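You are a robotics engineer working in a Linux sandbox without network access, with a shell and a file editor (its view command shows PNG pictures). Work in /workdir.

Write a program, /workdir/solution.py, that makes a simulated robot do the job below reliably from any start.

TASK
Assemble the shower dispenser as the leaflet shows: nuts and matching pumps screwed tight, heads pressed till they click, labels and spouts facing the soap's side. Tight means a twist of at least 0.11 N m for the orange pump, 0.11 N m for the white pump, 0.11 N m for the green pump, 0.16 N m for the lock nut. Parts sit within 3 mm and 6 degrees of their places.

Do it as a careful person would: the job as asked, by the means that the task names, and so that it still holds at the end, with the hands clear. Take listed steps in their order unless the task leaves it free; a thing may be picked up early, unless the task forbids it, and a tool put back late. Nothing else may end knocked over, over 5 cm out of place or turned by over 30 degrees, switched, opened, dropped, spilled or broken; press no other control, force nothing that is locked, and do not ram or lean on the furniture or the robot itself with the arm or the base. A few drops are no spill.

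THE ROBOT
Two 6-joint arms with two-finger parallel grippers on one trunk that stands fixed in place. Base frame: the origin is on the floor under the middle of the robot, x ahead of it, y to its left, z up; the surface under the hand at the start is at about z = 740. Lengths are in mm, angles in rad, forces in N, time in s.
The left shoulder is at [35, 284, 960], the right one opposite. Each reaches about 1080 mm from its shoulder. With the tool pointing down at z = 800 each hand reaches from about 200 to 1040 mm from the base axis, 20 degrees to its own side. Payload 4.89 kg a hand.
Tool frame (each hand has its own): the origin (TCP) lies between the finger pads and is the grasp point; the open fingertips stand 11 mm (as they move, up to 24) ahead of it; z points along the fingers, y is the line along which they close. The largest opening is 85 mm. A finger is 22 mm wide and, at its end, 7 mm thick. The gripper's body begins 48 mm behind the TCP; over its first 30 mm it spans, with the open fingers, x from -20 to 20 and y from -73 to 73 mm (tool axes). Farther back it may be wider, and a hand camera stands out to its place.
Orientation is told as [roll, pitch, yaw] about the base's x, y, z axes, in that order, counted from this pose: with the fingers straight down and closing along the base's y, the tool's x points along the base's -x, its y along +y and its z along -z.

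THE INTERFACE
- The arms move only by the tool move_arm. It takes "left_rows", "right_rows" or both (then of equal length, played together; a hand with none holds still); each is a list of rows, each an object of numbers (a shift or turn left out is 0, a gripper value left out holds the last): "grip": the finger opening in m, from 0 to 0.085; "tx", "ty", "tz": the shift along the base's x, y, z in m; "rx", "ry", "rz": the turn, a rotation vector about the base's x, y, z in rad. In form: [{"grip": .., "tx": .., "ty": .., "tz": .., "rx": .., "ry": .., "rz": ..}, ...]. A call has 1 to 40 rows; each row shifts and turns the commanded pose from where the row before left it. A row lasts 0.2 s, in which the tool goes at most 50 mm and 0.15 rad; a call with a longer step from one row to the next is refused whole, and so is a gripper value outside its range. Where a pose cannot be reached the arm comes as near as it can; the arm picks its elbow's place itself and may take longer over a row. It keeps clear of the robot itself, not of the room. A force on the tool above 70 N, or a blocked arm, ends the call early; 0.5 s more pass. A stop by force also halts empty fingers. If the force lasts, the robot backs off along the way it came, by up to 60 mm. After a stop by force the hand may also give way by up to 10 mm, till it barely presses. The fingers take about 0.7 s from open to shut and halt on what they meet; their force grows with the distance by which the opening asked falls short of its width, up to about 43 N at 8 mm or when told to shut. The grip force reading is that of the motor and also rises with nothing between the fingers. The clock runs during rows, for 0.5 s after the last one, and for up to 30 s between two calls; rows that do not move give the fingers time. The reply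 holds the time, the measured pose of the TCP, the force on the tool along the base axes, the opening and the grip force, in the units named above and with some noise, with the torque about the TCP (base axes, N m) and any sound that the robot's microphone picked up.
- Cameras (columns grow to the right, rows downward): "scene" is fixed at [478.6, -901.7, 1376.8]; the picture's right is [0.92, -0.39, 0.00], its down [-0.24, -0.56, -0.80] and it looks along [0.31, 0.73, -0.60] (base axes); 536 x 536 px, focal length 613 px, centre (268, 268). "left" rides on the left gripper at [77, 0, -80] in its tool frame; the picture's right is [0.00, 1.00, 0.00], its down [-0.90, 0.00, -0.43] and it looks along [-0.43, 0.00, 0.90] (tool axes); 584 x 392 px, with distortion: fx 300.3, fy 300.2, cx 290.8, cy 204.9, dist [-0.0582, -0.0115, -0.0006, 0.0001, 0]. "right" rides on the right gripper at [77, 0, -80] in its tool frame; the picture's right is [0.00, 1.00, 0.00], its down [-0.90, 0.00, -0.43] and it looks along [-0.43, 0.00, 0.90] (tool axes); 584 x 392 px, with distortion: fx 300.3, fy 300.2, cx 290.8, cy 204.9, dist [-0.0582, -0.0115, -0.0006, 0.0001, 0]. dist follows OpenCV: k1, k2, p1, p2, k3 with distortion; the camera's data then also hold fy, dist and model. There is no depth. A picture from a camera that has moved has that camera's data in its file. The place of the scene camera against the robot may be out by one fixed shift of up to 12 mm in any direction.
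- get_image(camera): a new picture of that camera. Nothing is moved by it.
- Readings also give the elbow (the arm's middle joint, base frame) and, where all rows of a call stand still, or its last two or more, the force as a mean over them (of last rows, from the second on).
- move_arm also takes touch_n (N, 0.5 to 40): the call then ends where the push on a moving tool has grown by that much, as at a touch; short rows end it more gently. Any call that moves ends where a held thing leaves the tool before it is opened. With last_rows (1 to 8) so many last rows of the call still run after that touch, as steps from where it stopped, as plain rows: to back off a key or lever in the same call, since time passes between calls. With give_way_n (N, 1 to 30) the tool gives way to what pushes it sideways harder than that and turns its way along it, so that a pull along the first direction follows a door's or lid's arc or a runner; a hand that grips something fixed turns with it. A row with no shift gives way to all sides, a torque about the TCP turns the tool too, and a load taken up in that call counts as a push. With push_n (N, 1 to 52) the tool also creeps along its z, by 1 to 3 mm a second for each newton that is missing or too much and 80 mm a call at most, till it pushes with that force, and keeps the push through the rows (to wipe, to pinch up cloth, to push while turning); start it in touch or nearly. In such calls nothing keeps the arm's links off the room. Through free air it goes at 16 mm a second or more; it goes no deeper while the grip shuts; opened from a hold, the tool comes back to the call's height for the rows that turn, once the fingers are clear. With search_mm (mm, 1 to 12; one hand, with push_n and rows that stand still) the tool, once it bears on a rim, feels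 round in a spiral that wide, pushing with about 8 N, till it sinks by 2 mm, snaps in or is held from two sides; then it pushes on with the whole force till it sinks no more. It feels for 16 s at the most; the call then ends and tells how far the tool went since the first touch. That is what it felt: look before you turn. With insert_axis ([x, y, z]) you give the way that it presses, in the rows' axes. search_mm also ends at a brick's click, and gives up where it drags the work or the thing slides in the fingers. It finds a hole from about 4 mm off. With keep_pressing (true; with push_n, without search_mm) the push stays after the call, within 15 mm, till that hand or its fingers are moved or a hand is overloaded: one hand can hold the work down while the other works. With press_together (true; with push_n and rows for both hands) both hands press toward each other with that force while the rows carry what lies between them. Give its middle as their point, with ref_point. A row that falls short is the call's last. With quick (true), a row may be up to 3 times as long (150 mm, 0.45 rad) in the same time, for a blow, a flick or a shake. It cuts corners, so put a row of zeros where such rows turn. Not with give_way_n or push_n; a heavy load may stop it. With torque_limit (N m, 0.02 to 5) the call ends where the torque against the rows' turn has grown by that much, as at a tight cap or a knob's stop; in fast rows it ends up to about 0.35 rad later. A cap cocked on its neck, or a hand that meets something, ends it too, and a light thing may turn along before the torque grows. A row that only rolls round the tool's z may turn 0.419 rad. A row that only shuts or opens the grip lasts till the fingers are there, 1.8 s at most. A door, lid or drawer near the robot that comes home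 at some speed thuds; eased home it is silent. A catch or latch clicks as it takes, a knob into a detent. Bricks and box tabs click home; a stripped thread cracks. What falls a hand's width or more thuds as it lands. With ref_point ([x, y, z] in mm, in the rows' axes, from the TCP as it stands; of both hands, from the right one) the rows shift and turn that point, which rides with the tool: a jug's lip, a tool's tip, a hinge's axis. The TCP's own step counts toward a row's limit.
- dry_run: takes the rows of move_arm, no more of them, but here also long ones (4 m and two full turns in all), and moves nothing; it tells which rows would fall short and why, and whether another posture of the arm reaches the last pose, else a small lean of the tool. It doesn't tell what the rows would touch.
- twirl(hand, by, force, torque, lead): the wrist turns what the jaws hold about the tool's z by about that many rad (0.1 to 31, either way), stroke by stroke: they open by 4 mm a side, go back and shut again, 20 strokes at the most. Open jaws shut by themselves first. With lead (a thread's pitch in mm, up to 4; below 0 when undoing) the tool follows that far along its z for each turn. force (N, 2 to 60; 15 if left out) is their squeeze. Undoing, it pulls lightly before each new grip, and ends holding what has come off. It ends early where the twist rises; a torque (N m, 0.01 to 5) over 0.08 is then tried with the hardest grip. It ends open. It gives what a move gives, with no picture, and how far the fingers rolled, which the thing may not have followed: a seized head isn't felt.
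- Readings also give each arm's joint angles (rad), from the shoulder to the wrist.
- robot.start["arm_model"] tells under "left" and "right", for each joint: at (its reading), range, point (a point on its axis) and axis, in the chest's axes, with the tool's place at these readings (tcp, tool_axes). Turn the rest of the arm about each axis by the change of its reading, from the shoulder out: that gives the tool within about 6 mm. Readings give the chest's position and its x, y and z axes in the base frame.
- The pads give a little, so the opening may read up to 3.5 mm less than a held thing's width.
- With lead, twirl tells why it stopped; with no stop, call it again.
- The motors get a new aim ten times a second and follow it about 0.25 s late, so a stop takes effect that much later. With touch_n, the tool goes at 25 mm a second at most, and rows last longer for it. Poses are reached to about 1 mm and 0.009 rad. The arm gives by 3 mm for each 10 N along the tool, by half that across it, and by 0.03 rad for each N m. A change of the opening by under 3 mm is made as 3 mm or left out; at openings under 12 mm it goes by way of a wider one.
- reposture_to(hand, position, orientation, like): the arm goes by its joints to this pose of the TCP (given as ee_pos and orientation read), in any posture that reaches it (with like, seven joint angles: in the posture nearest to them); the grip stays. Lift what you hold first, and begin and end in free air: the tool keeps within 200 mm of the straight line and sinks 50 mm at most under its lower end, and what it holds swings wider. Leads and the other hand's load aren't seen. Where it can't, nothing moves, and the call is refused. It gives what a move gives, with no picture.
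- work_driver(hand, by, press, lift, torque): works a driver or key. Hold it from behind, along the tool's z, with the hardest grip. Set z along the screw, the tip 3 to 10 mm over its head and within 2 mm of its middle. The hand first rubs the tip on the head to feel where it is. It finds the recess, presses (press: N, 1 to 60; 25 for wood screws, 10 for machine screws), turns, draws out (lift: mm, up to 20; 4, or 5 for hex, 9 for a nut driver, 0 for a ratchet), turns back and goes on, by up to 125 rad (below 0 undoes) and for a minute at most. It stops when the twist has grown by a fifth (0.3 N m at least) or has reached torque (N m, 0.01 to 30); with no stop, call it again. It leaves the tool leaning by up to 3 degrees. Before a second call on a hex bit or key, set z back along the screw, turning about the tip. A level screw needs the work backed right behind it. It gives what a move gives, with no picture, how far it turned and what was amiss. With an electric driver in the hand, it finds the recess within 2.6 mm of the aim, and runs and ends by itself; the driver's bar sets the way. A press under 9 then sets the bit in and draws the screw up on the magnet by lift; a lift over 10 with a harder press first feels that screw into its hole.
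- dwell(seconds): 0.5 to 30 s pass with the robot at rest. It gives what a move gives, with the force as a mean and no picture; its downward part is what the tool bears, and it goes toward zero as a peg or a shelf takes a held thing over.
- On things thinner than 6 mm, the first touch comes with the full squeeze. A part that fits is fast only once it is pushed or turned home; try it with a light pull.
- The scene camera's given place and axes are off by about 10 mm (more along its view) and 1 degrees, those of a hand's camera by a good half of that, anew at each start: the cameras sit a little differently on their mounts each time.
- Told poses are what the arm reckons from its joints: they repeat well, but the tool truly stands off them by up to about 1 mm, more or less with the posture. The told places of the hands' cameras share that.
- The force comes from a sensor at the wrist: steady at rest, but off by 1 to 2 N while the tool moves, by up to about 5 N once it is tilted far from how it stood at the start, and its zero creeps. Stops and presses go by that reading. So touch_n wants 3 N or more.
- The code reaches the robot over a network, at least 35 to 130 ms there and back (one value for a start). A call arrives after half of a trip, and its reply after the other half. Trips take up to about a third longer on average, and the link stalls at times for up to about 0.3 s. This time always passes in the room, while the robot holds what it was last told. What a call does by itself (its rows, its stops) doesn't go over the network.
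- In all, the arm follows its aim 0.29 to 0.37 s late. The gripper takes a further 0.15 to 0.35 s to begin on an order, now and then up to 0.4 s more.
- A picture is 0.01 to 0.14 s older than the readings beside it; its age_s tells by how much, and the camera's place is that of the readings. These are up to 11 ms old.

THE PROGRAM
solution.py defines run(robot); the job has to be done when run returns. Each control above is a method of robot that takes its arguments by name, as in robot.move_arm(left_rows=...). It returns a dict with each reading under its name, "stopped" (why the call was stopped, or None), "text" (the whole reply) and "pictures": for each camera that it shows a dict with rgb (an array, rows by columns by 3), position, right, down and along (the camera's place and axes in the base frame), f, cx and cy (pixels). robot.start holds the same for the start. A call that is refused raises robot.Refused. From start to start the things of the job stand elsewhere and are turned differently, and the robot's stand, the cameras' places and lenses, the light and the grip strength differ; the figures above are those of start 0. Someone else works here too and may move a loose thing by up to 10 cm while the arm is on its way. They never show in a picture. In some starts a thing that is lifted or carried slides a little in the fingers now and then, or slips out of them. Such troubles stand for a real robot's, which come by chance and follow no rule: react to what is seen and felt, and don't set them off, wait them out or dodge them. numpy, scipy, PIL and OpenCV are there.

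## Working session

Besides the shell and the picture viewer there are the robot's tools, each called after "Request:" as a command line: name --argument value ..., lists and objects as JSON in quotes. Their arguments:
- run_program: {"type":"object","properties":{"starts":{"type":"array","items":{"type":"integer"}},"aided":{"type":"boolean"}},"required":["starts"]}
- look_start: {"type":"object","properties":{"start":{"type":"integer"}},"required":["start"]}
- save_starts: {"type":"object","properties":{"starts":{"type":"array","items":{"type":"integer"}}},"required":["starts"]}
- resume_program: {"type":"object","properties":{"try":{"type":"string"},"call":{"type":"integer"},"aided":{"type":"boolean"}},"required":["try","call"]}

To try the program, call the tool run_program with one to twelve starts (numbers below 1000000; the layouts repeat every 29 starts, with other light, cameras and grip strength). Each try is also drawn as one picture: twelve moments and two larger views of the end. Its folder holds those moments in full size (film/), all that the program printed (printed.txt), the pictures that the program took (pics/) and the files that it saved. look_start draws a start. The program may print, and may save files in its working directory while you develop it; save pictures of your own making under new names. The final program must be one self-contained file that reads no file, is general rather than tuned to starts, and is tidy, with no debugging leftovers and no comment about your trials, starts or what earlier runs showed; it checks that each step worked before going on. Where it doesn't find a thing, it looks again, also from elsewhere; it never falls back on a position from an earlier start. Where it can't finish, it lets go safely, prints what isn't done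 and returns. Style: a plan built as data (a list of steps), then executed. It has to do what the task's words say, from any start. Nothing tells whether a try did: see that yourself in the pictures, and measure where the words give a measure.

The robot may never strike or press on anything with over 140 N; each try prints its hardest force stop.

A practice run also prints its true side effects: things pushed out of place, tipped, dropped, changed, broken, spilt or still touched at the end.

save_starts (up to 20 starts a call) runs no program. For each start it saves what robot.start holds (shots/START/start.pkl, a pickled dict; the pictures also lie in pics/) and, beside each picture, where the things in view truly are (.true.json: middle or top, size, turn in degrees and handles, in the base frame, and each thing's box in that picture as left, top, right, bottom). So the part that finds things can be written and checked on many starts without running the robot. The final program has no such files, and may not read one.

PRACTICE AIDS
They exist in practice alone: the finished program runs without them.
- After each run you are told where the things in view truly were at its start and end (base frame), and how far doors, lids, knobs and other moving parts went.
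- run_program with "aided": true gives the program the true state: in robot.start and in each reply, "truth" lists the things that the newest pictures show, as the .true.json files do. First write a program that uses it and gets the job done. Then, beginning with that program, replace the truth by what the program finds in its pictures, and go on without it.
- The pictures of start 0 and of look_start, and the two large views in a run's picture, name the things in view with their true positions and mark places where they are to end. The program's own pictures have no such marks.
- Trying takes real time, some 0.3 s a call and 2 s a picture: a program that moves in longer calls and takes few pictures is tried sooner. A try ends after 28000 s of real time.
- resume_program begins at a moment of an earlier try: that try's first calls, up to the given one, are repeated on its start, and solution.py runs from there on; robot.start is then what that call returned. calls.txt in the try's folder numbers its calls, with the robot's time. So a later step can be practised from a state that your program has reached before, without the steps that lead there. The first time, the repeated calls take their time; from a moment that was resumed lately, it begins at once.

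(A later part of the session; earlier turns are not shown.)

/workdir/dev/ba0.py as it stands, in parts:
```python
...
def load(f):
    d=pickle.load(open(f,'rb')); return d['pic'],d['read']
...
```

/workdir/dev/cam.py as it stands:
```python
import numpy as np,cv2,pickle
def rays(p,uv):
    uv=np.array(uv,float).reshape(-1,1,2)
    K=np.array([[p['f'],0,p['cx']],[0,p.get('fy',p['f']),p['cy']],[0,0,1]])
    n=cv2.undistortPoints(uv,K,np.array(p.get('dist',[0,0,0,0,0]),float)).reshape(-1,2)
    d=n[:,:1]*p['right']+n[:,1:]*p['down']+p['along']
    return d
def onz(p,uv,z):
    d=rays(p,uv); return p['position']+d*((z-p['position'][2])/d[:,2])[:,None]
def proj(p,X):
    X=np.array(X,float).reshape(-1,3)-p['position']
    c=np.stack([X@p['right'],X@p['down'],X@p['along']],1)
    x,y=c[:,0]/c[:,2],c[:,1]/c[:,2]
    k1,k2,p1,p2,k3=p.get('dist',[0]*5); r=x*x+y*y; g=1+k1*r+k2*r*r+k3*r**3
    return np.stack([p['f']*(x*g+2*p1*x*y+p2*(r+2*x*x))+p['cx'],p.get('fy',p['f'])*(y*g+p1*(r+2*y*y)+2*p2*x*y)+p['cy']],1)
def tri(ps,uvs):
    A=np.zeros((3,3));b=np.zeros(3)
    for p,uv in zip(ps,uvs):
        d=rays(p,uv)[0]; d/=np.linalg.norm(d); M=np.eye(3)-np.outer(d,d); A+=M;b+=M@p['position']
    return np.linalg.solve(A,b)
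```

```bash
cd /workdir; cat src/e_view.py src/f_calib.py src/h_hand.py
```

```text
# ---------------------------------------------------------------- pictures

def fingertip(opening):
    """How far the fingertips stand ahead of the TCP at this opening."""
    return np.sqrt(57.5 ** 2 - (opening / 2 - 5.5) ** 2) - 33.0


def finger_hulls(opening):
    """Convex pieces of both fingers in the tool frame."""
    inner, tip = opening / 2, fingertip(opening)
    pieces = [[(11, inner, tip), (11, inner + 7, tip), (11, inner, tip - 38), (11, inner + 7, tip - 38)],
              [(8, inner + 7, tip - 3), (8, inner + 14, tip - 14), (8, inner + 7, tip - 40), (8, inner + 18, tip - 40)],
              [(20, inner + 2, tip - 40), (20, inner + 18, tip - 35), (20, 76, -46), (20, 76, -80), (20, 10, -80)]]
    return [np.array([(sx * x, sy * y, z) for x, y, z in piece for sx in (1, -1)])
            for piece in pieces for sy in (1, -1)]


class View:
    """A picture from a hand camera. `mount` corrects the camera's told place on the hand."""

    def __init__(self, picture, tool, opening, mount):
        self.rgb = picture["rgb"]
        self.smooth = cv2.GaussianBlur(self.rgb.astype(np.float32), (0, 0), 0.7)
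        self.size = np.array(self.rgb.shape[1::-1])
        self.focal = np.array([picture["f"], picture.get("fy", picture["f"])])
        self.centre = np.array([picture["cx"], picture["cy"]]) - 0.5
        self.lens = np.array(picture.get("dist", np.zeros(5)), float)
        self.told = shift(*picture["position"])
        axes = np.stack([picture[axis] for axis in ("right", "down", "along")], 1)
        self.told[:3, :3] = Rotation.from_matrix(axes).as_matrix()
        self.tool, self.opening = tool, opening
        self.remount(mount)

    def remount(self, mount):
        self.pose = self.told @ mount
        self.eye = self.pose[:3, 3]
        fingers = np.zeros(self.rgb.shape[:2], np.uint8)
        for hull in finger_hulls(self.opening):
            dense = (hull[:, None] + (hull[None] - hull[:, None]) * np.linspace(0, 1, 9)[:, None, None, None])
            pixels = self.project(carry(self.tool, dense.reshape(-1, 3)))
            cv2.fillConvexPoly(fingers, cv2.convexHull(pixels.round().astype(np.int32)), 1)
        self.free = cv2.dilate(fingers, np.ones((7, 7), np.uint8)) == 0
        self.free[[0, 1, -2, -1]] = self.free[:, [0, 1, -2, -1]] = False

    def project(self, points, pose=None):
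        pose = self.pose if pose is None else pose
        local = (points - pose[:3, 3]) @ pose[:3, :3]
        flat = local[..., :2] / np.maximum(local[..., 2:], 1.0)
        x, y = np.moveaxis(flat / np.maximum(np.linalg.norm(flat, axis=-1, keepdims=True) / 1.6, 1), -1, 0)
        k1, k2, p1, p2, k3 = self.lens
        square = x * x + y * y
        gain = 1 + square * (k1 + square * (k2 + square * k3))
        bent = np.stack([x * gain + 2 * p1 * x * y + p2 * (square + 2 * x * x),
                         y * gain + 2 * p2 * x * y + p1 * (square + 2 * y * y)], -1)
        return bent * self.focal + self.centre

    def rays(self, pixels):
        """Directions through these pixels in the camera's frame."""
        bent = ((np.asarray(pixels, float) - self.centre) / self.focal).reshape(-1, 1, 2)
        flat = cv2.undistortPoints(bent, np.eye(3), self.lens).reshape(-1, 2)
        return np.c_[flat, np.ones(len(flat))]

    def index(self, pixels):
        """Rows and columns of these pixels; those outside fall on the border, which is never free."""
        whole = np.clip(pixels.round().astype(int), 0, self.size - 1)
        return whole[..., 1], whole[..., 0]

    def contrast(self, pixels, normals, offsets, image=None):
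        """How sharply the colour changes along each normal, at these offsets from each pixel."""
        image = self.smooth if image is None else image
        along = pixels[:, None] + normals[:, None] * offsets[None, :, None]
        tangents = normals[:, None, ::-1] * (1, -1)
        change = 0
        for side, sign in itertools.product((-1, 0, 1), (-1, 1)):
            at = (along + side * tangents + sign * 0.7 * normals[:, None]).astype(np.float32)
            change = change + sign * cv2.remap(image, at, None, cv2.INTER_CUBIC, borderMode=cv2.BORDER_REPLICATE)
        return np.linalg.norm(change, axis=-1) / 4.2


def trace(view, shape, pose, spacing=3.0):
    """Points along the edges that the shape would show, and the edges' directions there."""
    curves = [carry(pose, curve) for curve in shape.curves]
    for solid in shape.solids:
        if solid.traced:
            points = carry(pose, solid.points)
            local = (points - view.eye) @ view.pose[:3, :3]
            flat = local[:, :2] / np.maximum(local[:, 2:], 1.0)
            order = cv2.convexHull(flat.astype(np.float32), returnPoints=False).ravel()
            curves.append(points[np.r_[order, order[0]]])
    points, directions = [], []
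    for curve in curves:
        steps = np.diff(curve, axis=0)
        rays = unit(curve - view.eye)
        run = np.r_[0, np.cumsum(np.linalg.norm(np.diff(rays, axis=0), axis=1) * view.focal[0] + 1e-9)]
        stations = np.arange(spacing / 2, run[-1], spacing)
        piece = np.searchsorted(run, stations) - 1
        points.append(curve[piece] + steps[piece] * ((stations - run[piece]) / np.diff(run)[piece])[:, None])
        directions.append(unit(steps[piece]))
    return np.vstack(points), np.vstack(directions)


def in_sight(view, points, bodies):
    """Which points are in the picture and hidden neither by the fingers nor by these (shape, pose) pairs."""
    seen = view.free[view.index(view.project(points))]
    for shape, pose in bodies:
        back = inverse(pose)
        eye, local = carry(back, view.eye), carry(back, points)
        for solid in shape.solids:
            seen[seen] = ~solid.hides(eye, local[seen])
    return seen


def normals_of(view, points, directions):
    tangents = unit(view.project(points + 0.2 * directions) - view.project(points - 0.2 * directions))
    return tangents[:, ::-1] * (1, -1)


def peaks_of(contrast, offsets):
    """Places and weights of the local maxima in each row; the weight is 0 elsewhere."""
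    before, here, after = contrast[:, :-2], contrast[:, 1:-1], contrast[:, 2:]
    peak = (here >= before) & (here > after) & (here > 3.0)
    bend = np.minimum(before - 2 * here + after, -1e-6)
    places = offsets[1:-1] + np.clip((before - after) / (2 * bend), -0.5, 0.5) * (offsets[1] - offsets[0])
    return places, peak * here / (here + 12.0)


def fit_edges(shape, pose, views, spread, others=(), frame=None):
    """Lays the shape's edges on those in the pictures.

    `spread` tells how far the pose may be off: three shifts and three turns about the axes of `frame`
    (the base's at the shape's origin if left out). Returns the pose and the share of edges that were found.
    """
    spread = np.array(spread, float)
    loose = np.flatnonzero(spread)
    frame = shift(*pose[:3, 3]) if frame is None else frame
    total = np.zeros(len(loose))
    start, share = pose, 0.0

    def moved(amounts):
        full = np.zeros(6)
        full[loose] = amounts * spread[loose]
        return frame @ shift(*full[:3]) @ turn(*full[3:]) @ inverse(frame)

    for reach, widths in ((9, (4, 3, 2, 1.5)), (4, (1.5, 1, 0.8)), (3, (0.8, 0.7, 0.7))):
        offsets = np.arange(-reach, reach + 0.1, 0.5)
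        slopes, contrasts = [], []
        for view in views:
            points, directions = trace(view, shape, pose)
            seen = in_sight(view, points, [(shape, pose), *others])
            if seen.sum() < 6:
                continue
            points, directions = points[seen], directions[seen]
            pixels, normals = view.project(points), normals_of(view, points, directions)
            slopes.append(np.stack([((view.project(carry(moved(0.01 * e), points)) - pixels) * normals).sum(1) * 100
                                    for e in np.eye(len(loose))], 1))
            contrasts.append(view.contrast(pixels, normals, offsets))
        if not slopes:
            return pose, 0.0
        slope = np.vstack(slopes)
        places, weights = peaks_of(np.vstack(contrasts), offsets)
        rows = np.arange(len(slope))
        step = np.zeros(len(loose))
        for width in np.repeat(widths, 2):
            pull = weights * np.exp(-0.5 * ((places - (slope @ step)[:, None]) / width) ** 2)
            best = pull.argmax(1)
            weighted = slope * pull[rows, best][:, None]
            step = np.linalg.solve(weighted.T @ slope + np.eye(len(loose)), weighted.T @ places[rows, best] - total)
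        share = float(((abs(places - (slope @ step)[:, None]) < 1.0) & (weights > 0.3)).any(1).mean())
        total += step
        pose = moved(total) @ start
    return pose, share


# ---------------------------------------------------------------- where a hand camera really sits

# Edges of an open finger that show against the room: both ends, y counted from the pad.
FINGER_EDGES = (((10, 1.5, 8.7), (10, 5.5, 8.7)), ((5, 0, 11), (-5, 0, 11)), ((-11, 0, 4), (-11, 0, -22)))


def matched_rays(views):
    """Features seen in two views: the views' numbers and the rays in each."""
    sift, matcher = cv2.SIFT_create(2000, contrastThreshold=0.015), cv2.BFMatcher()
    found = []
    for view in views:
        mask = cv2.erode(view.free.astype(np.uint8), np.ones((25, 25), np.uint8))
        spots, descriptors = sift.detectAndCompute(cv2.cvtColor(view.rgb, cv2.COLOR_RGB2GRAY), mask)
        small = np.array([spot.size < 12 for spot in spots])
        found.append((view.rays(np.array([spot.pt for spot in spots])[small] - 0.25), descriptors[small]))
    pairs = []
    for i, j in itertools.combinations(range(len(views)), 2):
        back = [match.trainIdx for match in matcher.match(found[j][1], found[i][1])]
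        for best, second in matcher.knnMatch(found[i][1], found[j][1], k=2):
            ray_a, ray_b = found[i][0][best.queryIdx], found[j][0][best.trainIdx]
            rides_along = np.linalg.norm(ray_a - ray_b) < 0.03
            if best.distance < 0.75 * second.distance and back[best.trainIdx] == best.queryIdx and not rides_along:
                pairs.append((i, j, ray_a, ray_b))
    return [np.array(column) for column in zip(*pairs)]


def finger_marks(views, camera):
    """Points on the fingers' edges, the pixels at which they show, and the edges' outward normals."""
    view, half = views[0], np.mean([v.opening for v in views]) / 2
    backlit = np.sort([v.smooth for v in views], 0)[-3:].mean(0)
    edges = [carry(view.tool, (np.linspace(*ends, 9) + (0, half, 0)) * (1, side, 1))
             for ends in FINGER_EDGES for side in (1, -1)]
    points = np.vstack(edges)
    normals = normals_of(view, points, np.repeat([unit(edge[-1] - edge[0]) for edge in edges], 9, 0))
    pads = [carry(view.tool, (0, side * (half + 2), -5)) for _ in FINGER_EDGES for side in (1, -1)]
    normals *= np.sign(((view.project(points) - view.project(np.repeat(pads, 9, 0))) * normals).sum(1))[:, None]
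    shifts = np.array(list(itertools.product(np.arange(-16, 16.1, 1.0), repeat=3)))
    pixels = view.project(points - shifts[:, None], camera)
    light = np.log(backlit.mean(2) + 10)
    step = light[view.index(pixels + 3 * normals)] - light[view.index(pixels - 3 * normals)]
    pixels = pixels[np.tanh(step).sum(1).argmax()]
    offsets = np.arange(-6, 6.1, 0.5)
    places, weights = peaks_of(view.contrast(pixels, normals, offsets, backlit), offsets)
    seen = np.median(places[np.arange(len(points)), weights.argmax(1)].reshape(-1, 9), 1)
    return points, pixels + normals * np.repeat(seen, 9)[:, None], normals


def calibrate(views):
    """The mount's error, from features shared by these views and from where the open fingers show."""
    first, second, rays_a, rays_b = matched_rays(views)
    told = np.array([view.told for view in views])
    camera = views[0].tool @ np.mean([inverse(view.tool) @ view.told for view in views], 0)
    points, pixels, normals = finger_marks(views, camera)

    def mount(x):
        return shift(*x[:3]) @ turn(*x[3:] / 1000)

    def errors(x):
        """In pixels: how far matched rays miss each other, and how far the fingers are off."""
        poses = told @ mount(x)
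        a, b = poses[first], poses[second]
        ray_a, ray_b = (np.einsum("nij,nj->ni", p[:, :3, :3], rays) for p, rays in ((a, rays_a), (b, rays_b)))
        base = b[:, :3, 3] - a[:, :3, 3]
        plane_a, plane_b = np.cross(base, ray_b), np.cross(base, ray_a)
        slope = sum((np.einsum("nij,ni->nj", p[:, :3, :2], plane) ** 2).sum(1)
                    for p, plane in ((a, plane_a), (b, plane_b)))
        return (views[0].focal[0] * (ray_a * plane_a).sum(1) / np.sqrt(slope + 1e-9),
                ((views[0].project(points, camera @ mount(x)) - pixels) * normals).sum(1))

    def weighted(x, weights):
        miss, off = errors(x)
        return np.r_[weights * miss, 1.5 * off, x / 10]

    x = least_squares(weighted, np.zeros(6), args=(0.0,), method="lm").x
    for scale in (6, 4, 2, 1, 0.6, 0.4, 0.4):
        x = least_squares(weighted, x, args=(1 / (1 + (errors(x)[0] / scale) ** 2),), method="lm").x
    return mount(x)


# ---------------------------------------------------------------- the hands

OPEN = 85.0


def gripper_spheres(opening):
    """Spheres (x, y, z, radius) in the tool frame that cover fingers, knuckles, body and camera."""
    inner, tip = opening / 2, fingertip(opening)
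    half = [(x * (0.85 if z < 5 else 1), inner + 3.5, tip - z, 3.6)
            for x in (-7.5, -2.5, 2.5, 7.5) for z in (3.6, 8.5, 15, 22, 29, 36)]
    half += [(0, inner + 7, tip - 14, 7), (0, inner + 8, tip - 24, 8), (0, inner + 10, tip - 34, 10),
             (0, inner + 14, tip - 46, 17), (0, 45 + inner / 4, -64, 23), (0, 26, -68, 23), (0, 44, -90, 25)]
    middle = [(0, 0, -69, 22), (0, 0, -105, 44), (0, 0, -135, 44), (88, 0, -90, 36), (70, 0, -122, 30)]
    return np.array(half + [(x, -y, z, r) for x, y, z, r in half] + middle)


class Link:
    """The robot, with the newest value of each of its readings."""

    def __init__(self, robot):
        self.robot, self.readings = robot, dict(robot.start)

    def call(self, control, **arguments):
        try:
            reply = getattr(self.robot, control)(**arguments)
        except self.robot.Refused as refusal:
            raise Failed(f"{control} was refused: {refusal}") from refusal
        self.readings.update(reply)
        return reply


class Hand:
    def __init__(self, link, name):
        self.link, self.name = link, name
        self.side = 1 if name == "left" else -1
        self.arm = Kinematics(link.readings["arm_model"][name], np.array(link.readings["chest position"]))
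        self.mount = np.eye(4)
        self.held = None  # the thing in the fingers
        self.hold = None  # its pose in the tool frame

    @property
    def pose(self):
        pose = shift(*self.link.readings[self.name + "_ee_pos"])
        angles = self.link.readings[self.name + "_orientation"]
        pose[:3, :3] = Rotation.from_euler("xyz", angles).as_matrix() @ DOWN[:3, :3]
        return pose

    @property
    def opening(self):
        return float(np.clip(self.link.readings[self.name + "_gripper_width"], 0, 86))

    @property
    def force(self):
        return np.array(self.link.readings[self.name + "_wrist_force"])

    def rows(self, rows, **options):
        """Plays these rows and returns the last reply, which tells if they were stopped."""
        for first in range(0, len(rows), 40):
            reply = self.link.call("move_arm", **{self.name + "_rows": rows[first:first + 40]}, **options)
            if reply["stopped"]:
                break
        return reply

    def follow(self, poses, grip=None, rest=0, **options):
        """Goes through these poses, a row each, and stays for `rest` rows."""
        rows, here = [], self.pose
        for pose in poses:
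            step = np.r_[(pose - here)[:3, 3] / 1000, rotation_between(here, pose)]
            rows.append(dict(zip(("tx", "ty", "tz", "rx", "ry", "rz"), step.tolist())))
            here = pose
        rows += [{"tz": 0.0}] * rest
        if grip is not None:
            rows[0] = {**rows[0], "grip": grip / 1000}
        return self.rows(rows, **options)

    def settle(self, goal):
        """Corrects the pose in free air till it reads as the goal."""
        for _ in range(3):
            if distance(self.pose, goal) < 0.25 and np.linalg.norm(rotation_between(self.pose, goal)) < 0.003:
                break
            self.follow(line(self.pose, goal, 10, 0.05), rest=1)

    def grip(self, opening):
        return self.rows([{"grip": min(opening, OPEN) / 1000}])

    def look(self):
        picture = self.link.call("get_image", camera=self.name)["pictures"][self.name]
        return View(picture, self.pose, self.opening, self.mount)
```

```bash
cd /workdir; cat dev/common.py dev/meas.py dev/gather.py dev/tsph.py; ls runs; ls runs/007_start29
```

```text
import pickle,glob,sys,time,os
def src(*names):
    return ''.join(open(f).read() for n in names for f in sorted(glob.glob(f'/workdir/src/{n}_*.py')))
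def toolpose(r,h):
    P=np.eye(4);P[:3,:3]=Rotation.from_euler('xyz',r[h+'_orientation']).as_matrix()@DOWN[:3,:3];P[:3,3]=r[h+'_ee_pos'];return P
def mountof(x): return shift(*x[:3])@turn(*np.array(x[3:6])/1000)
def overlay(view,items,k=3,pad=25,crop=True):
    im=cv2.resize(view.rgb[:,:,::-1],None,fx=k,fy=k,interpolation=cv2.INTER_CUBIC);allp=[]
    for shape,pose in items:
        p,d=trace(view,shape,pose,2.5);s=in_sight(view,p,items);uv=view.project(p[s]);allp.append(uv)
        for u in (uv+0.5)*k-0.5: cv2.circle(im,tuple((u*8).round().astype(int)),6,(255,0,255),-1,cv2.LINE_AA,3)
    uv=np.vstack(allp)
    if crop and len(uv):
        a=np.maximum(uv.min(0)-pad/2,0).astype(int)*k;b=(uv.max(0)+pad/2).astype(int)*k
        im=im[a[1]:b[1],a[0]:b[0]]
    return im[::-1,::-1]
def sheet(ims,W=1900,out='/workdir/pics/m.png'):
    rows=[];cur=[];w=0
    for im in ims:
        if w+im.shape[1]>W and cur: rows.append(cur);cur=[];w=0
        cur.append(im[:,:W]);w+=im.shape[1]
    rows.append(cur);R=[]
    for r in rows:
        H=max(i.shape[0] for i in r);a=np.hstack([cv2.copyMakeBorder(np.ascontiguousarray(i),0,H-i.shape[0],0,0,0) for i in r]);R.append(cv2.copyMakeBorder(a,0,0,0,W-a.shape[1],0))
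    cv2.imwrite(out,np.vstack(R))
exec(open('/workdir/dev/common.py').read());exec(src('a','b','c','e','f'))
def loadrun(run):
    d=pickle.load(open(run+'/data.pkl','rb'));V=[]
    for h in HANDS:
        ss=[s for s in d['store'] if s['hand']==h]
        vs=[View(s['pic'],toolpose(s['read'],h),s['read'][h+'_gripper_width'],np.eye(4)) for s in ss]
        M=calibrate(vs[:8])
        for v,s in zip(vs,ss): v.remount(M);v.name=s['name'];v.hand=h
        V+=vs
    return V,d['things']
def load005():
    V={}
    for h,names in (('right','rack0 rack1 rack2 rack3 rack4 rack5 pump0 pump1 pump2 nut0 nut1 hold0 hold1 bot0 bot1 bot2'),('left','bar0 bar1 dish0 dish1 soap0 soap1 head0 head1 head2')):
        vs=[]
        for n in names.split():
            d=pickle.load(open(f'/workdir/runs/005_start0/{n}.pkl','rb'));vs.append(View(d['pic'],toolpose(d['read'],h),d['read'][h+'_gripper_width'],np.eye(4)));V[n]=vs[-1]
        M=calibrate(vs)
        for v in vs:v.remount(M)
    return V
def rack(P):
    g=type('g',(),P)
    so=[Solid(280,g.pw,0,g.pt,traced=False),Solid(280,g.wt,g.pt,g.wh,y=g.pw/2-g.wt/2,traced=False),Solid(g.tw,136-g.pw,0,g.pt,y=-g.pw/2-(136-g.pw)/2,traced=False)]
    h=g.pw/2;f=h-136
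    cu=[np.array([(-140,h-g.wt,g.pt),(-140,-h,g.pt),(-g.tw/2,-h,g.pt),(-g.tw/2,f,g.pt),(g.tw/2,f,g.pt),(g.tw/2,-h,g.pt),(140,-h,g.pt),(140,h-g.wt,g.pt)]),outline(280,g.wt,0,g.wh,0,h-g.wt/2)]
    L=2*g.pitch+g.pin+2*g.pwall;W=g.pin+2*g.pwall
    cu.append(outline(L,W,0,g.ph))
    for s in(-1,1):
        so+=[cylinder(g.pd,g.pt,g.psh,x=s*g.px),cylinder(g.sd,g.psh,126,x=s*g.px),Solid(L,g.pwall,g.pt,g.ph,y=s*(g.pin+g.pwall)/2,traced=False)]
        cu.append(np.array([(s*140,h-g.wt,g.pt),(s*140,h-g.wt,g.wh)]))
        cu.append(outline(2*0+g.pitch-g.pin-2*g.pwall,g.pin,0,g.ph,s*g.pitch/2))
        a,b=g.lx/2,g.ly/2;w=g.lw
        cu.append(np.array([(s*x,g.ty+y,g.lh) for x,y in [(g.lg,b),(a,b),(a,-b),(g.lg,-b),(g.lg,-b-w),(a+w,-b-w),(a+w,b+w),(g.lg,b+w),(g.lg,b)]]))
    for k in(-1,0,1):
        cu.append(outline(g.pin,g.pin,0,g.ph,k*g.pitch))
        for s in(-1,1): so.append(Solid(g.pwall,g.pin,g.pt,g.ph,x=k*g.pitch+s*(g.pin+g.pwall)/2,traced=False))
    return Shape(so,cu)
RP=dict(pw=64,pt=3,wt=2,wh=65,tw=94,pitch=73,pin=51,pwall=2.5,ph=17,pd=12,psh=105,sd=6,px=127,lx=78,ly=57,lw=2.5,lg=14,lh=8,ty=-68)
def truthpose(t,dz=0): return shift(t['centre'][0],t['centre'][1],TABLE+dz)@turn(z=np.radians(t['yaw']))
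if __name__=='__main__':
    V=load005();sh=rack(RP);P=shift(781,-106,740)@turn(z=np.radians(-82))@shift(y=36)
    vs=[V[f'rack{i}'] for i in range(6)]
    P,q=fit_edges(sh,P,vs,(3,3,0,0,0,0.03));print(P[:3,3],np.degrees(yaw_of(P)),q)
    sheet([overlay(V[n],[(sh,P)],k) for n,k in(('rack1',3),('rack3',2),('rack4',3),('rack5',2))])

import pickle, time
class H0:
    def __init__(s,robot,name,st):
        s.r=robot;s.n=name;s.st=st
        s.kin=Kinematics(robot.start['arm_model'][name],np.array(robot.start['chest position']))
    def pose(s):
        r=s.st['last'];P=np.eye(4);P[:3,:3]=Rotation.from_euler('xyz',r[s.n+'_orientation']).as_matrix()@DOWN[:3,:3];P[:3,3]=r[s.n+'_ee_pos'];return P
    def call(s,name,**k):
        r=getattr(s.r,name)(**k); s.st['last'].update(r)
        if r.get('stopped'): print('STOP',r['stopped'])
        return r
    def follow(s,poses,grip=None,**k):
        P=s.pose();rows=[]
        for Q in poses:
            row=dict(zip(['tx','ty','tz','rx','ry','rz'],map(float,np.r_[(Q-P)[:3,3]/1000,rotation_between(P,Q)])))
            if grip is not None: row['grip']=grip/1000
            rows.append(row);P=Q
        for i in range(0,len(rows),40):
            r=s.call('move_arm',**{s.n+'_rows':rows[i:i+40]},**k)
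            if r['stopped']: break
        return r
    def sweep(s,Q,**k):
        q,ok=s.kin.joints([s.pose(),Q])
        assert ok[1],Q
        n=1
        while True:
            ps=s.kin.poses(np.linspace(q[0],q[1],n+1))
            if all(distance(a,b)<42 and np.linalg.norm(rotation_between(a,b))<0.14 for a,b in zip(ps,ps[1:])): break
            n+=1
        return s.follow(list(ps[1:])+[Q]*2,**k)
    def snap(s,name,store):
        r=s.call('get_image',camera=s.n)
        store.append(dict(name=name,hand=s.n,pic=r['pictures'][s.n],truth=r.get('truth'),read={k:v for k,v in s.st['last'].items() if k not in('pictures','truth','text','arm_model')}))
def tool(x,y,z,yaw=0,pitch=0): return shift(x,y,z)@turn(z=yaw)@turn(y=pitch)@DOWN
def run(robot):
    st={'last':dict(robot.start)};store=[]
    hs={h:H0(robot,h,st) for h in HANDS}
    things={}
    for h,sg in(('right',-1),('left',1)):
        H=hs[h];O=hs['left' if h=='right' else 'right']
        O.sweep(tool(430,-sg*560,1120))
        ys=(-560,-360,-160) if h=='right' else (330,150,-30)
        V=[(720,ys[0],1040,0,0.0),(720,ys[1],1040,-0.8,0),(720,ys[1],1040,0,0),(720,ys[1],1040,0.8,0),(720,ys[2],1040,0,0),(780,ys[1],1010,sg*-1.7,0.0),(620,ys[1],1000,0,-0.35),(740,ys[1],1060,0,0.3)]
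        for i,v in enumerate(V):
            Q=tool(*v);H.sweep(Q)
            if i<0:
                a=H.pose();H.call('dwell',seconds=1);b=H.pose();print(np.round((a-Q)[:3,3],2),np.round((b-Q)[:3,3],2),np.round(rotation_between(Q,a),4),np.round(rotation_between(Q,b),4))
            H.snap('survey',store)
            for t in store[-1]['truth']: things[(t['name'],tuple(t['centre']))]=t
    for h,sg in(('left',1),('right',-1)):
        H=hs[h];O=hs['left' if h=='right' else 'right']
        O.sweep(tool(430,-sg*560,1120))
        for t in sorted(things.values(),key=lambda t:t['centre'][1]):
            x,y,z=t['centre']
            if t['name'] in('bar rest','leaflet') or x>1040 or y<-700: continue
            if (y>0)!=(h=='left') and t['name']!='shower rack': continue
            zz=950 if z>770 else 905
            for pitch in (0,-0.15,-0.3,-0.45):
                Q=tool(x+(zz-z)*np.tan(pitch)-25,y,zz,0,pitch)
                if H.kin.joints(Q)[1][0]: break
            else: continue
            H.sweep(Q);H.snap(t['name'],store)
    pickle.dump(dict(store=store,things=list(things.values()),model=robot.start['arm_model']),open('data.pkl','wb'))
exec(open('/workdir/dev/common.py').read());exec(src('a','b','c','d','e','f','h'))
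import cam
ims=[]
for s,h in((0,'right'),(4,'left'),(2,'right'),(11,'left')):
    d=pickle.load(open(f'/workdir/shots/{s}/start.pkl','rb'));p=d['pictures']['scene']
    im=cv2.resize(np.clip((p['rgb'][:,:,::-1]/255.)**0.6*255,0,255).astype(np.uint8),None,fx=2,fy=2,interpolation=cv2.INTER_CUBIC)
    for hh in HANDS:
        K=Kinematics(d['arm_model'][hh],np.array(d['chest position']));P=toolpose(d,hh);S=gripper_spheres(85);c,r=K.bulk(K.joints(P)[0])
        C=np.vstack([carry(P,S[:,:3]),c[0]]);R=np.r_[S[:,3],r]
        uv=cam.proj(p,C);z=(C-p['position'])@p['along']
        m=np.zeros(im.shape[:2],np.uint8)
        for u,rr,zz in zip(uv,R,z):
            if zz>50: cv2.circle(m,tuple((u*2).astype(int)),int(rr*p['f']/zz*2),1,-1)
        cv2.drawContours(im,cv2.findContours(m,cv2.RETR_LIST,cv2.CHAIN_APPROX_NONE)[0],-1,(255,0,255),1)
        if hh==h: u=(cam.proj(p,P[:3,3]+(0,0,110))[0]*2).astype(int)
    a=np.maximum(u-(230,280),0);ims.append(im[a[1]:a[1]+560,a[0]:a[0]+460])
sheet([i for i in ims if i.size])
002_start1
004_start0
005_start0
006_start29
006_start30
006_start31
007_start29
007_start30
007_start31
007_start36
calls.txt
data.pkl
film
film.png
pics
printed.txt
solution.py
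```

```bash
cd /workdir; export OMP_NUM_THREADS=1 OPENBLAS_NUM_THREADS=1; sed -i 's/for u,rr,zz in zip(uv,R,z):/for w,rr,zz in zip(uv,R,z):/; s/tuple((u\*2).astype(int)),int(rr/tuple((w*2).astype(int)),int(rr/' dev/tsph.py; sed -i 's#^import cam#sys.path.insert(0,"/workdir/dev");import cam#' dev/tsph.py; python dev/tsph.py; cat dev/cam.py; cat start0/pics/000_right.json; ls start0 start0/pics shots/0 shots/0/pics
```

```text
import numpy as np,cv2,pickle
def rays(p,uv):
    uv=np.array(uv,float).reshape(-1,1,2)
    K=np.array([[p['f'],0,p['cx']],[0,p.get('fy',p['f']),p['cy']],[0,0,1]])
    n=cv2.undistortPoints(uv,K,np.array(p.get('dist',[0,0,0,0,0]),float)).reshape(-1,2)
    d=n[:,:1]*p['right']+n[:,1:]*p['down']+p['along']
    return d
def onz(p,uv,z):
    d=rays(p,uv); return p['position']+d*((z-p['position'][2])/d[:,2])[:,None]
def proj(p,X):
    X=np.array(X,float).reshape(-1,3)-p['position']
    c=np.stack([X@p['right'],X@p['down'],X@p['along']],1)
    x,y=c[:,0]/c[:,2],c[:,1]/c[:,2]
    k1,k2,p1,p2,k3=p.get('dist',[0]*5); r=x*x+y*y; g=1+k1*r+k2*r*r+k3*r**3
    return np.stack([p['f']*(x*g+2*p1*x*y+p2*(r+2*x*x))+p['cx'],p.get('fy',p['f'])*(y*g+p1*(r+2*y*y)+2*p2*x*y)+p['cy']],1)
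def tri(ps,uvs):
    A=np.zeros((3,3));b=np.zeros(3)
    for p,uv in zip(ps,uvs):
        d=rays(p,uv)[0]; d/=np.linalg.norm(d); M=np.eye(3)-np.outer(d,d); A+=M;b+=M@p['position']
    return np.linalg.solve(A,b)
{"position": [519.3, -316.8, 1078.3], "right": [0.0015, 1.0, -0.0002], "down": [0.9022, -0.0012, 0.4314], "along": [0.4314, -0.0009, -0.9022], "f": 300.3, "cx": 290.8, "cy": 204.9, "fy": 300.2, "dist": [-0.0582, -0.0115, -0.0006, 0.0001, 0], "model": "radial", "age_s": 0.112}shots/0:
pics
start.pkl

shots/0/pics:
000_left.json
000_left.png
000_left.true.json
000_right.json
000_right.png
000_right.true.json
000_scene.json
000_scene.png
000_scene.true.json

start0:
pics

start0/pics:
000_left.json
000_left.png
000_right.json
000_right.png
000_scene.json
000_scene.png
```

View /workdir/pics/m.png

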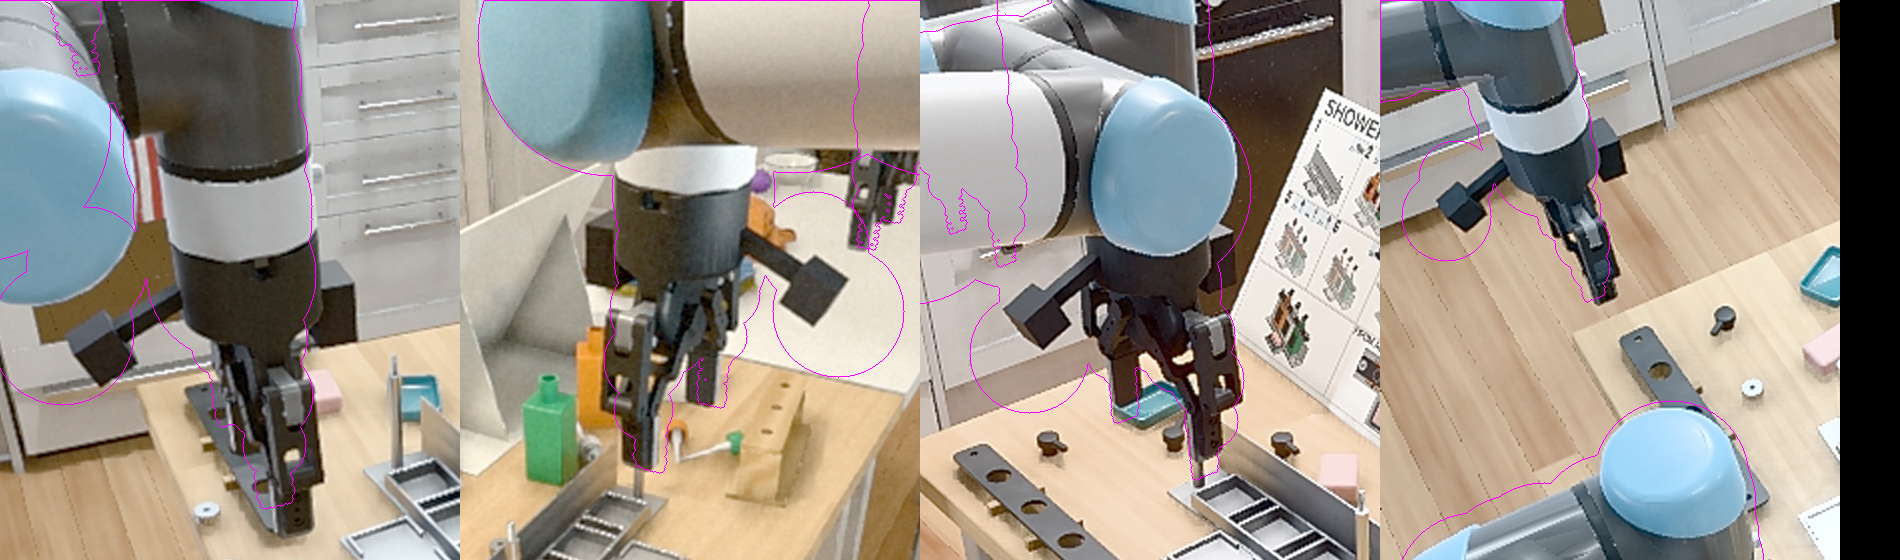

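View /workdir/start0/pics/000_scene.png

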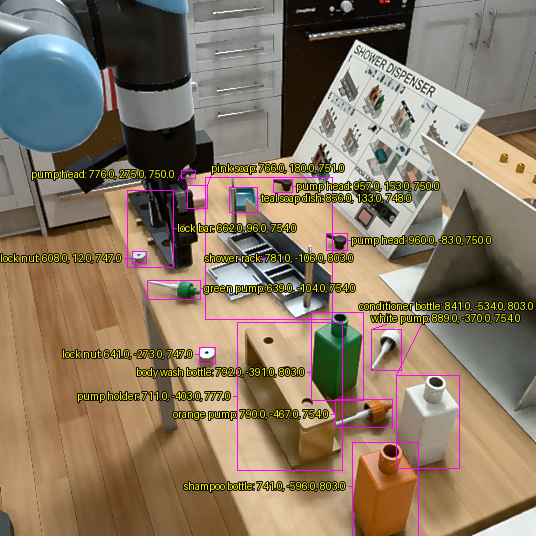

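```bash
cd /workdir; python - <<'E'
import pickle,numpy as np,json
d=pickle.load(open('shots/0/start.pkl','rb'))
print(d['arm_model']['left']['range'])
print(d.keys())
print(d['text'][:1500])
print(open('shots/0/pics/000_scene.true.json').read()[:1500])
E
cat tab.py | head -30; cat runs/007_start29/calls.txt | head -8
```

```text
[[-2.96706, 2.96706], [-1.65806, 1.95477], [0.0, 0.0], [0.03491, 2.86234], [-1.15192, 4.76475], [-2.96706, 2.96706], [-3.05433, 3.05433]]
dict_keys(['stopped', 'text', 'time_s', 'left_ee_pos', 'left_orientation', 'left_wrist_force', 'left_moment', 'left_gripper_width', 'left_gripper_force', 'left_joint angles', 'left_elbow', 'right_ee_pos', 'right_orientation', 'right_wrist_force', 'right_moment', 'right_gripper_width', 'right_gripper_force', 'right_joint angles', 'right_elbow', 'chest position', 'chest axes', 'pictures', 'arm_model'])
time_s: 0.0
left_ee_pos: [593.9, 184.5, 1089.4]
left_orientation: [0.0, 0.0, 0.0]
left_wrist_force: [0.0, 0.0, 0.0]
left_moment: [0.0, 0.0, 0.0]
left_gripper_width: 85.1
left_gripper_force: 0.1
left_joint angles: [0.183, 0.187, 0.0, 1.503, 1.688, 1.571, 0.183]
left_elbow: [135.8, 398.8, 1378.0]
right_ee_pos: [596.4, -316.8, 997.7]
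right_orientation: [0.0, 0.0, 0.0]
right_wrist_force: [0.0, 0.0, 0.0]
right_moment: [0.0, 0.0, 0.0]
right_gripper_width: 85.1
right_gripper_force: 0.1
right_joint angles: [-0.058, 0.15, 0.0, 1.787, 1.937, 1.571, -0.058]
right_elbow: [124.1, -416.9, 1379.8]
chest position: [-0.1, 0.1, 959.8]
chest axes: [[1.0, 0.0, 0.0], [0.0, 1.0, 0.0], [0.0, 0.0, 1.0]]
{"time_s": 0.0, "things": [{"name": "shower rack", "centre": [781.0, -106.0, 803.0], "size": [280.0, 136.0, 126.0], "yaw": -82.0, "tilt": 0, "foot_top_z": [740.0, 866.0], "box": [205, 177, 332, 319]}, {"name": "shampoo bottle", "centre": [741.0, -596.0, 803.0], "size": [48.0, 48.0, 126.0], "yaw": 176.0, "tilt": 0, "foot_top_z": [740.0, 866.0], "box": [352, 442, 418, 536]}, {"name": "conditioner bottle", "centre": [841.0, -534.0, 803.0], "size": [48.0, 48.0, 126.0], "yaw": 175.0, "tilt": 0, "foot_top_z": [740.0, 866.0], "box": [396, 375, 459, 468]}, {"name": "body wash bottle", "centre": [792.0, -391.0, 803.0], "size": [48.0, 48.0, 126.0], "yaw": -164.0, "tilt": 0, "foot_top_z": [740.0, 866.0], "box": [311, 312, 363, 400]}, {"name": "lock bar", "centre": [662.0, 96.0, 754.0], "size": [280.0, 40.0, 5.0], "yaw": -87.0, "tilt": 0, "foot_top_z": [752.0, 757.0], "box": [127, 190, 173, 267]}, {"name": "teal soap dish", "centre": [856.0, 133.0, 748.0], "size": [75.0, 54.0, 16.0], "yaw": -107.0, "tilt": 0, "foot_top_z": [740.0, 756.0], "box": [229, 187, 257, 212]}, {"name": "pink soap", "centre": [766.0, 180.0, 751.0], "size": [62.0, 40.0, 22.0], "yaw": -94.0, "tilt": 0, "foot_top_z": [740.0, 762.0], "box": [187, 185, 207, 208]}, {"name": "orange pump", "centre": [790.0, -467.0, 754.0], "size": [29.0, 29.0, 97.0], "yaw": 179.0, "tilt": 90, "foot_top_z": [740.0, 769.0], "box": [335, 399, 392, 427]}, {"name": "pump head", "centre":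 [776.0, 275.0, 750.0], "size": [24.0, 42.0, 21.0], "yaw
import json,glob,pickle,collections
import numpy as np
allv=collections.defaultdict(list)
for s in range(29):
    seen={}
    for c in ['scene','left','right']:
        for t in json.load(open(f'shots/{s}/pics/000_{c}.true.json'))['things']:
            seen[(t['name'],tuple(t['centre']))]=t
    d=pickle.load(open(f'shots/{s}/start.pkl','rb'))
    print('==',s,d['left_ee_pos'],d['right_ee_pos'],d['pictures']['scene']['position'], d['pictures']['scene']['rgb'].shape,d['pictures']['left']['rgb'].shape,d['pictures']['left']['f'])
    print('  '+'; '.join(f"{t['name']} {int(t['centre'][0])},{int(t['centre'][1])},{int(t['centre'][2])} y{int(t['yaw'])}" for k,t in sorted(seen.items())))
    for k,t in seen.items(): allv[t['name']].append(t['centre']+[t['yaw'],t['tilt']]+t['size'])
for n,v in allv.items():
    v=np.array(v); print(n,len(v),v.min(0),v.max(0))
1 4.0 s move_arm
2 6.3 s move_arm
3 6.4 s get_image
4 8.8 s move_arm
5 8.8 s get_image
6 11.2 s move_arm
7 11.2 s get_image
8 13.6 s move_arm
```

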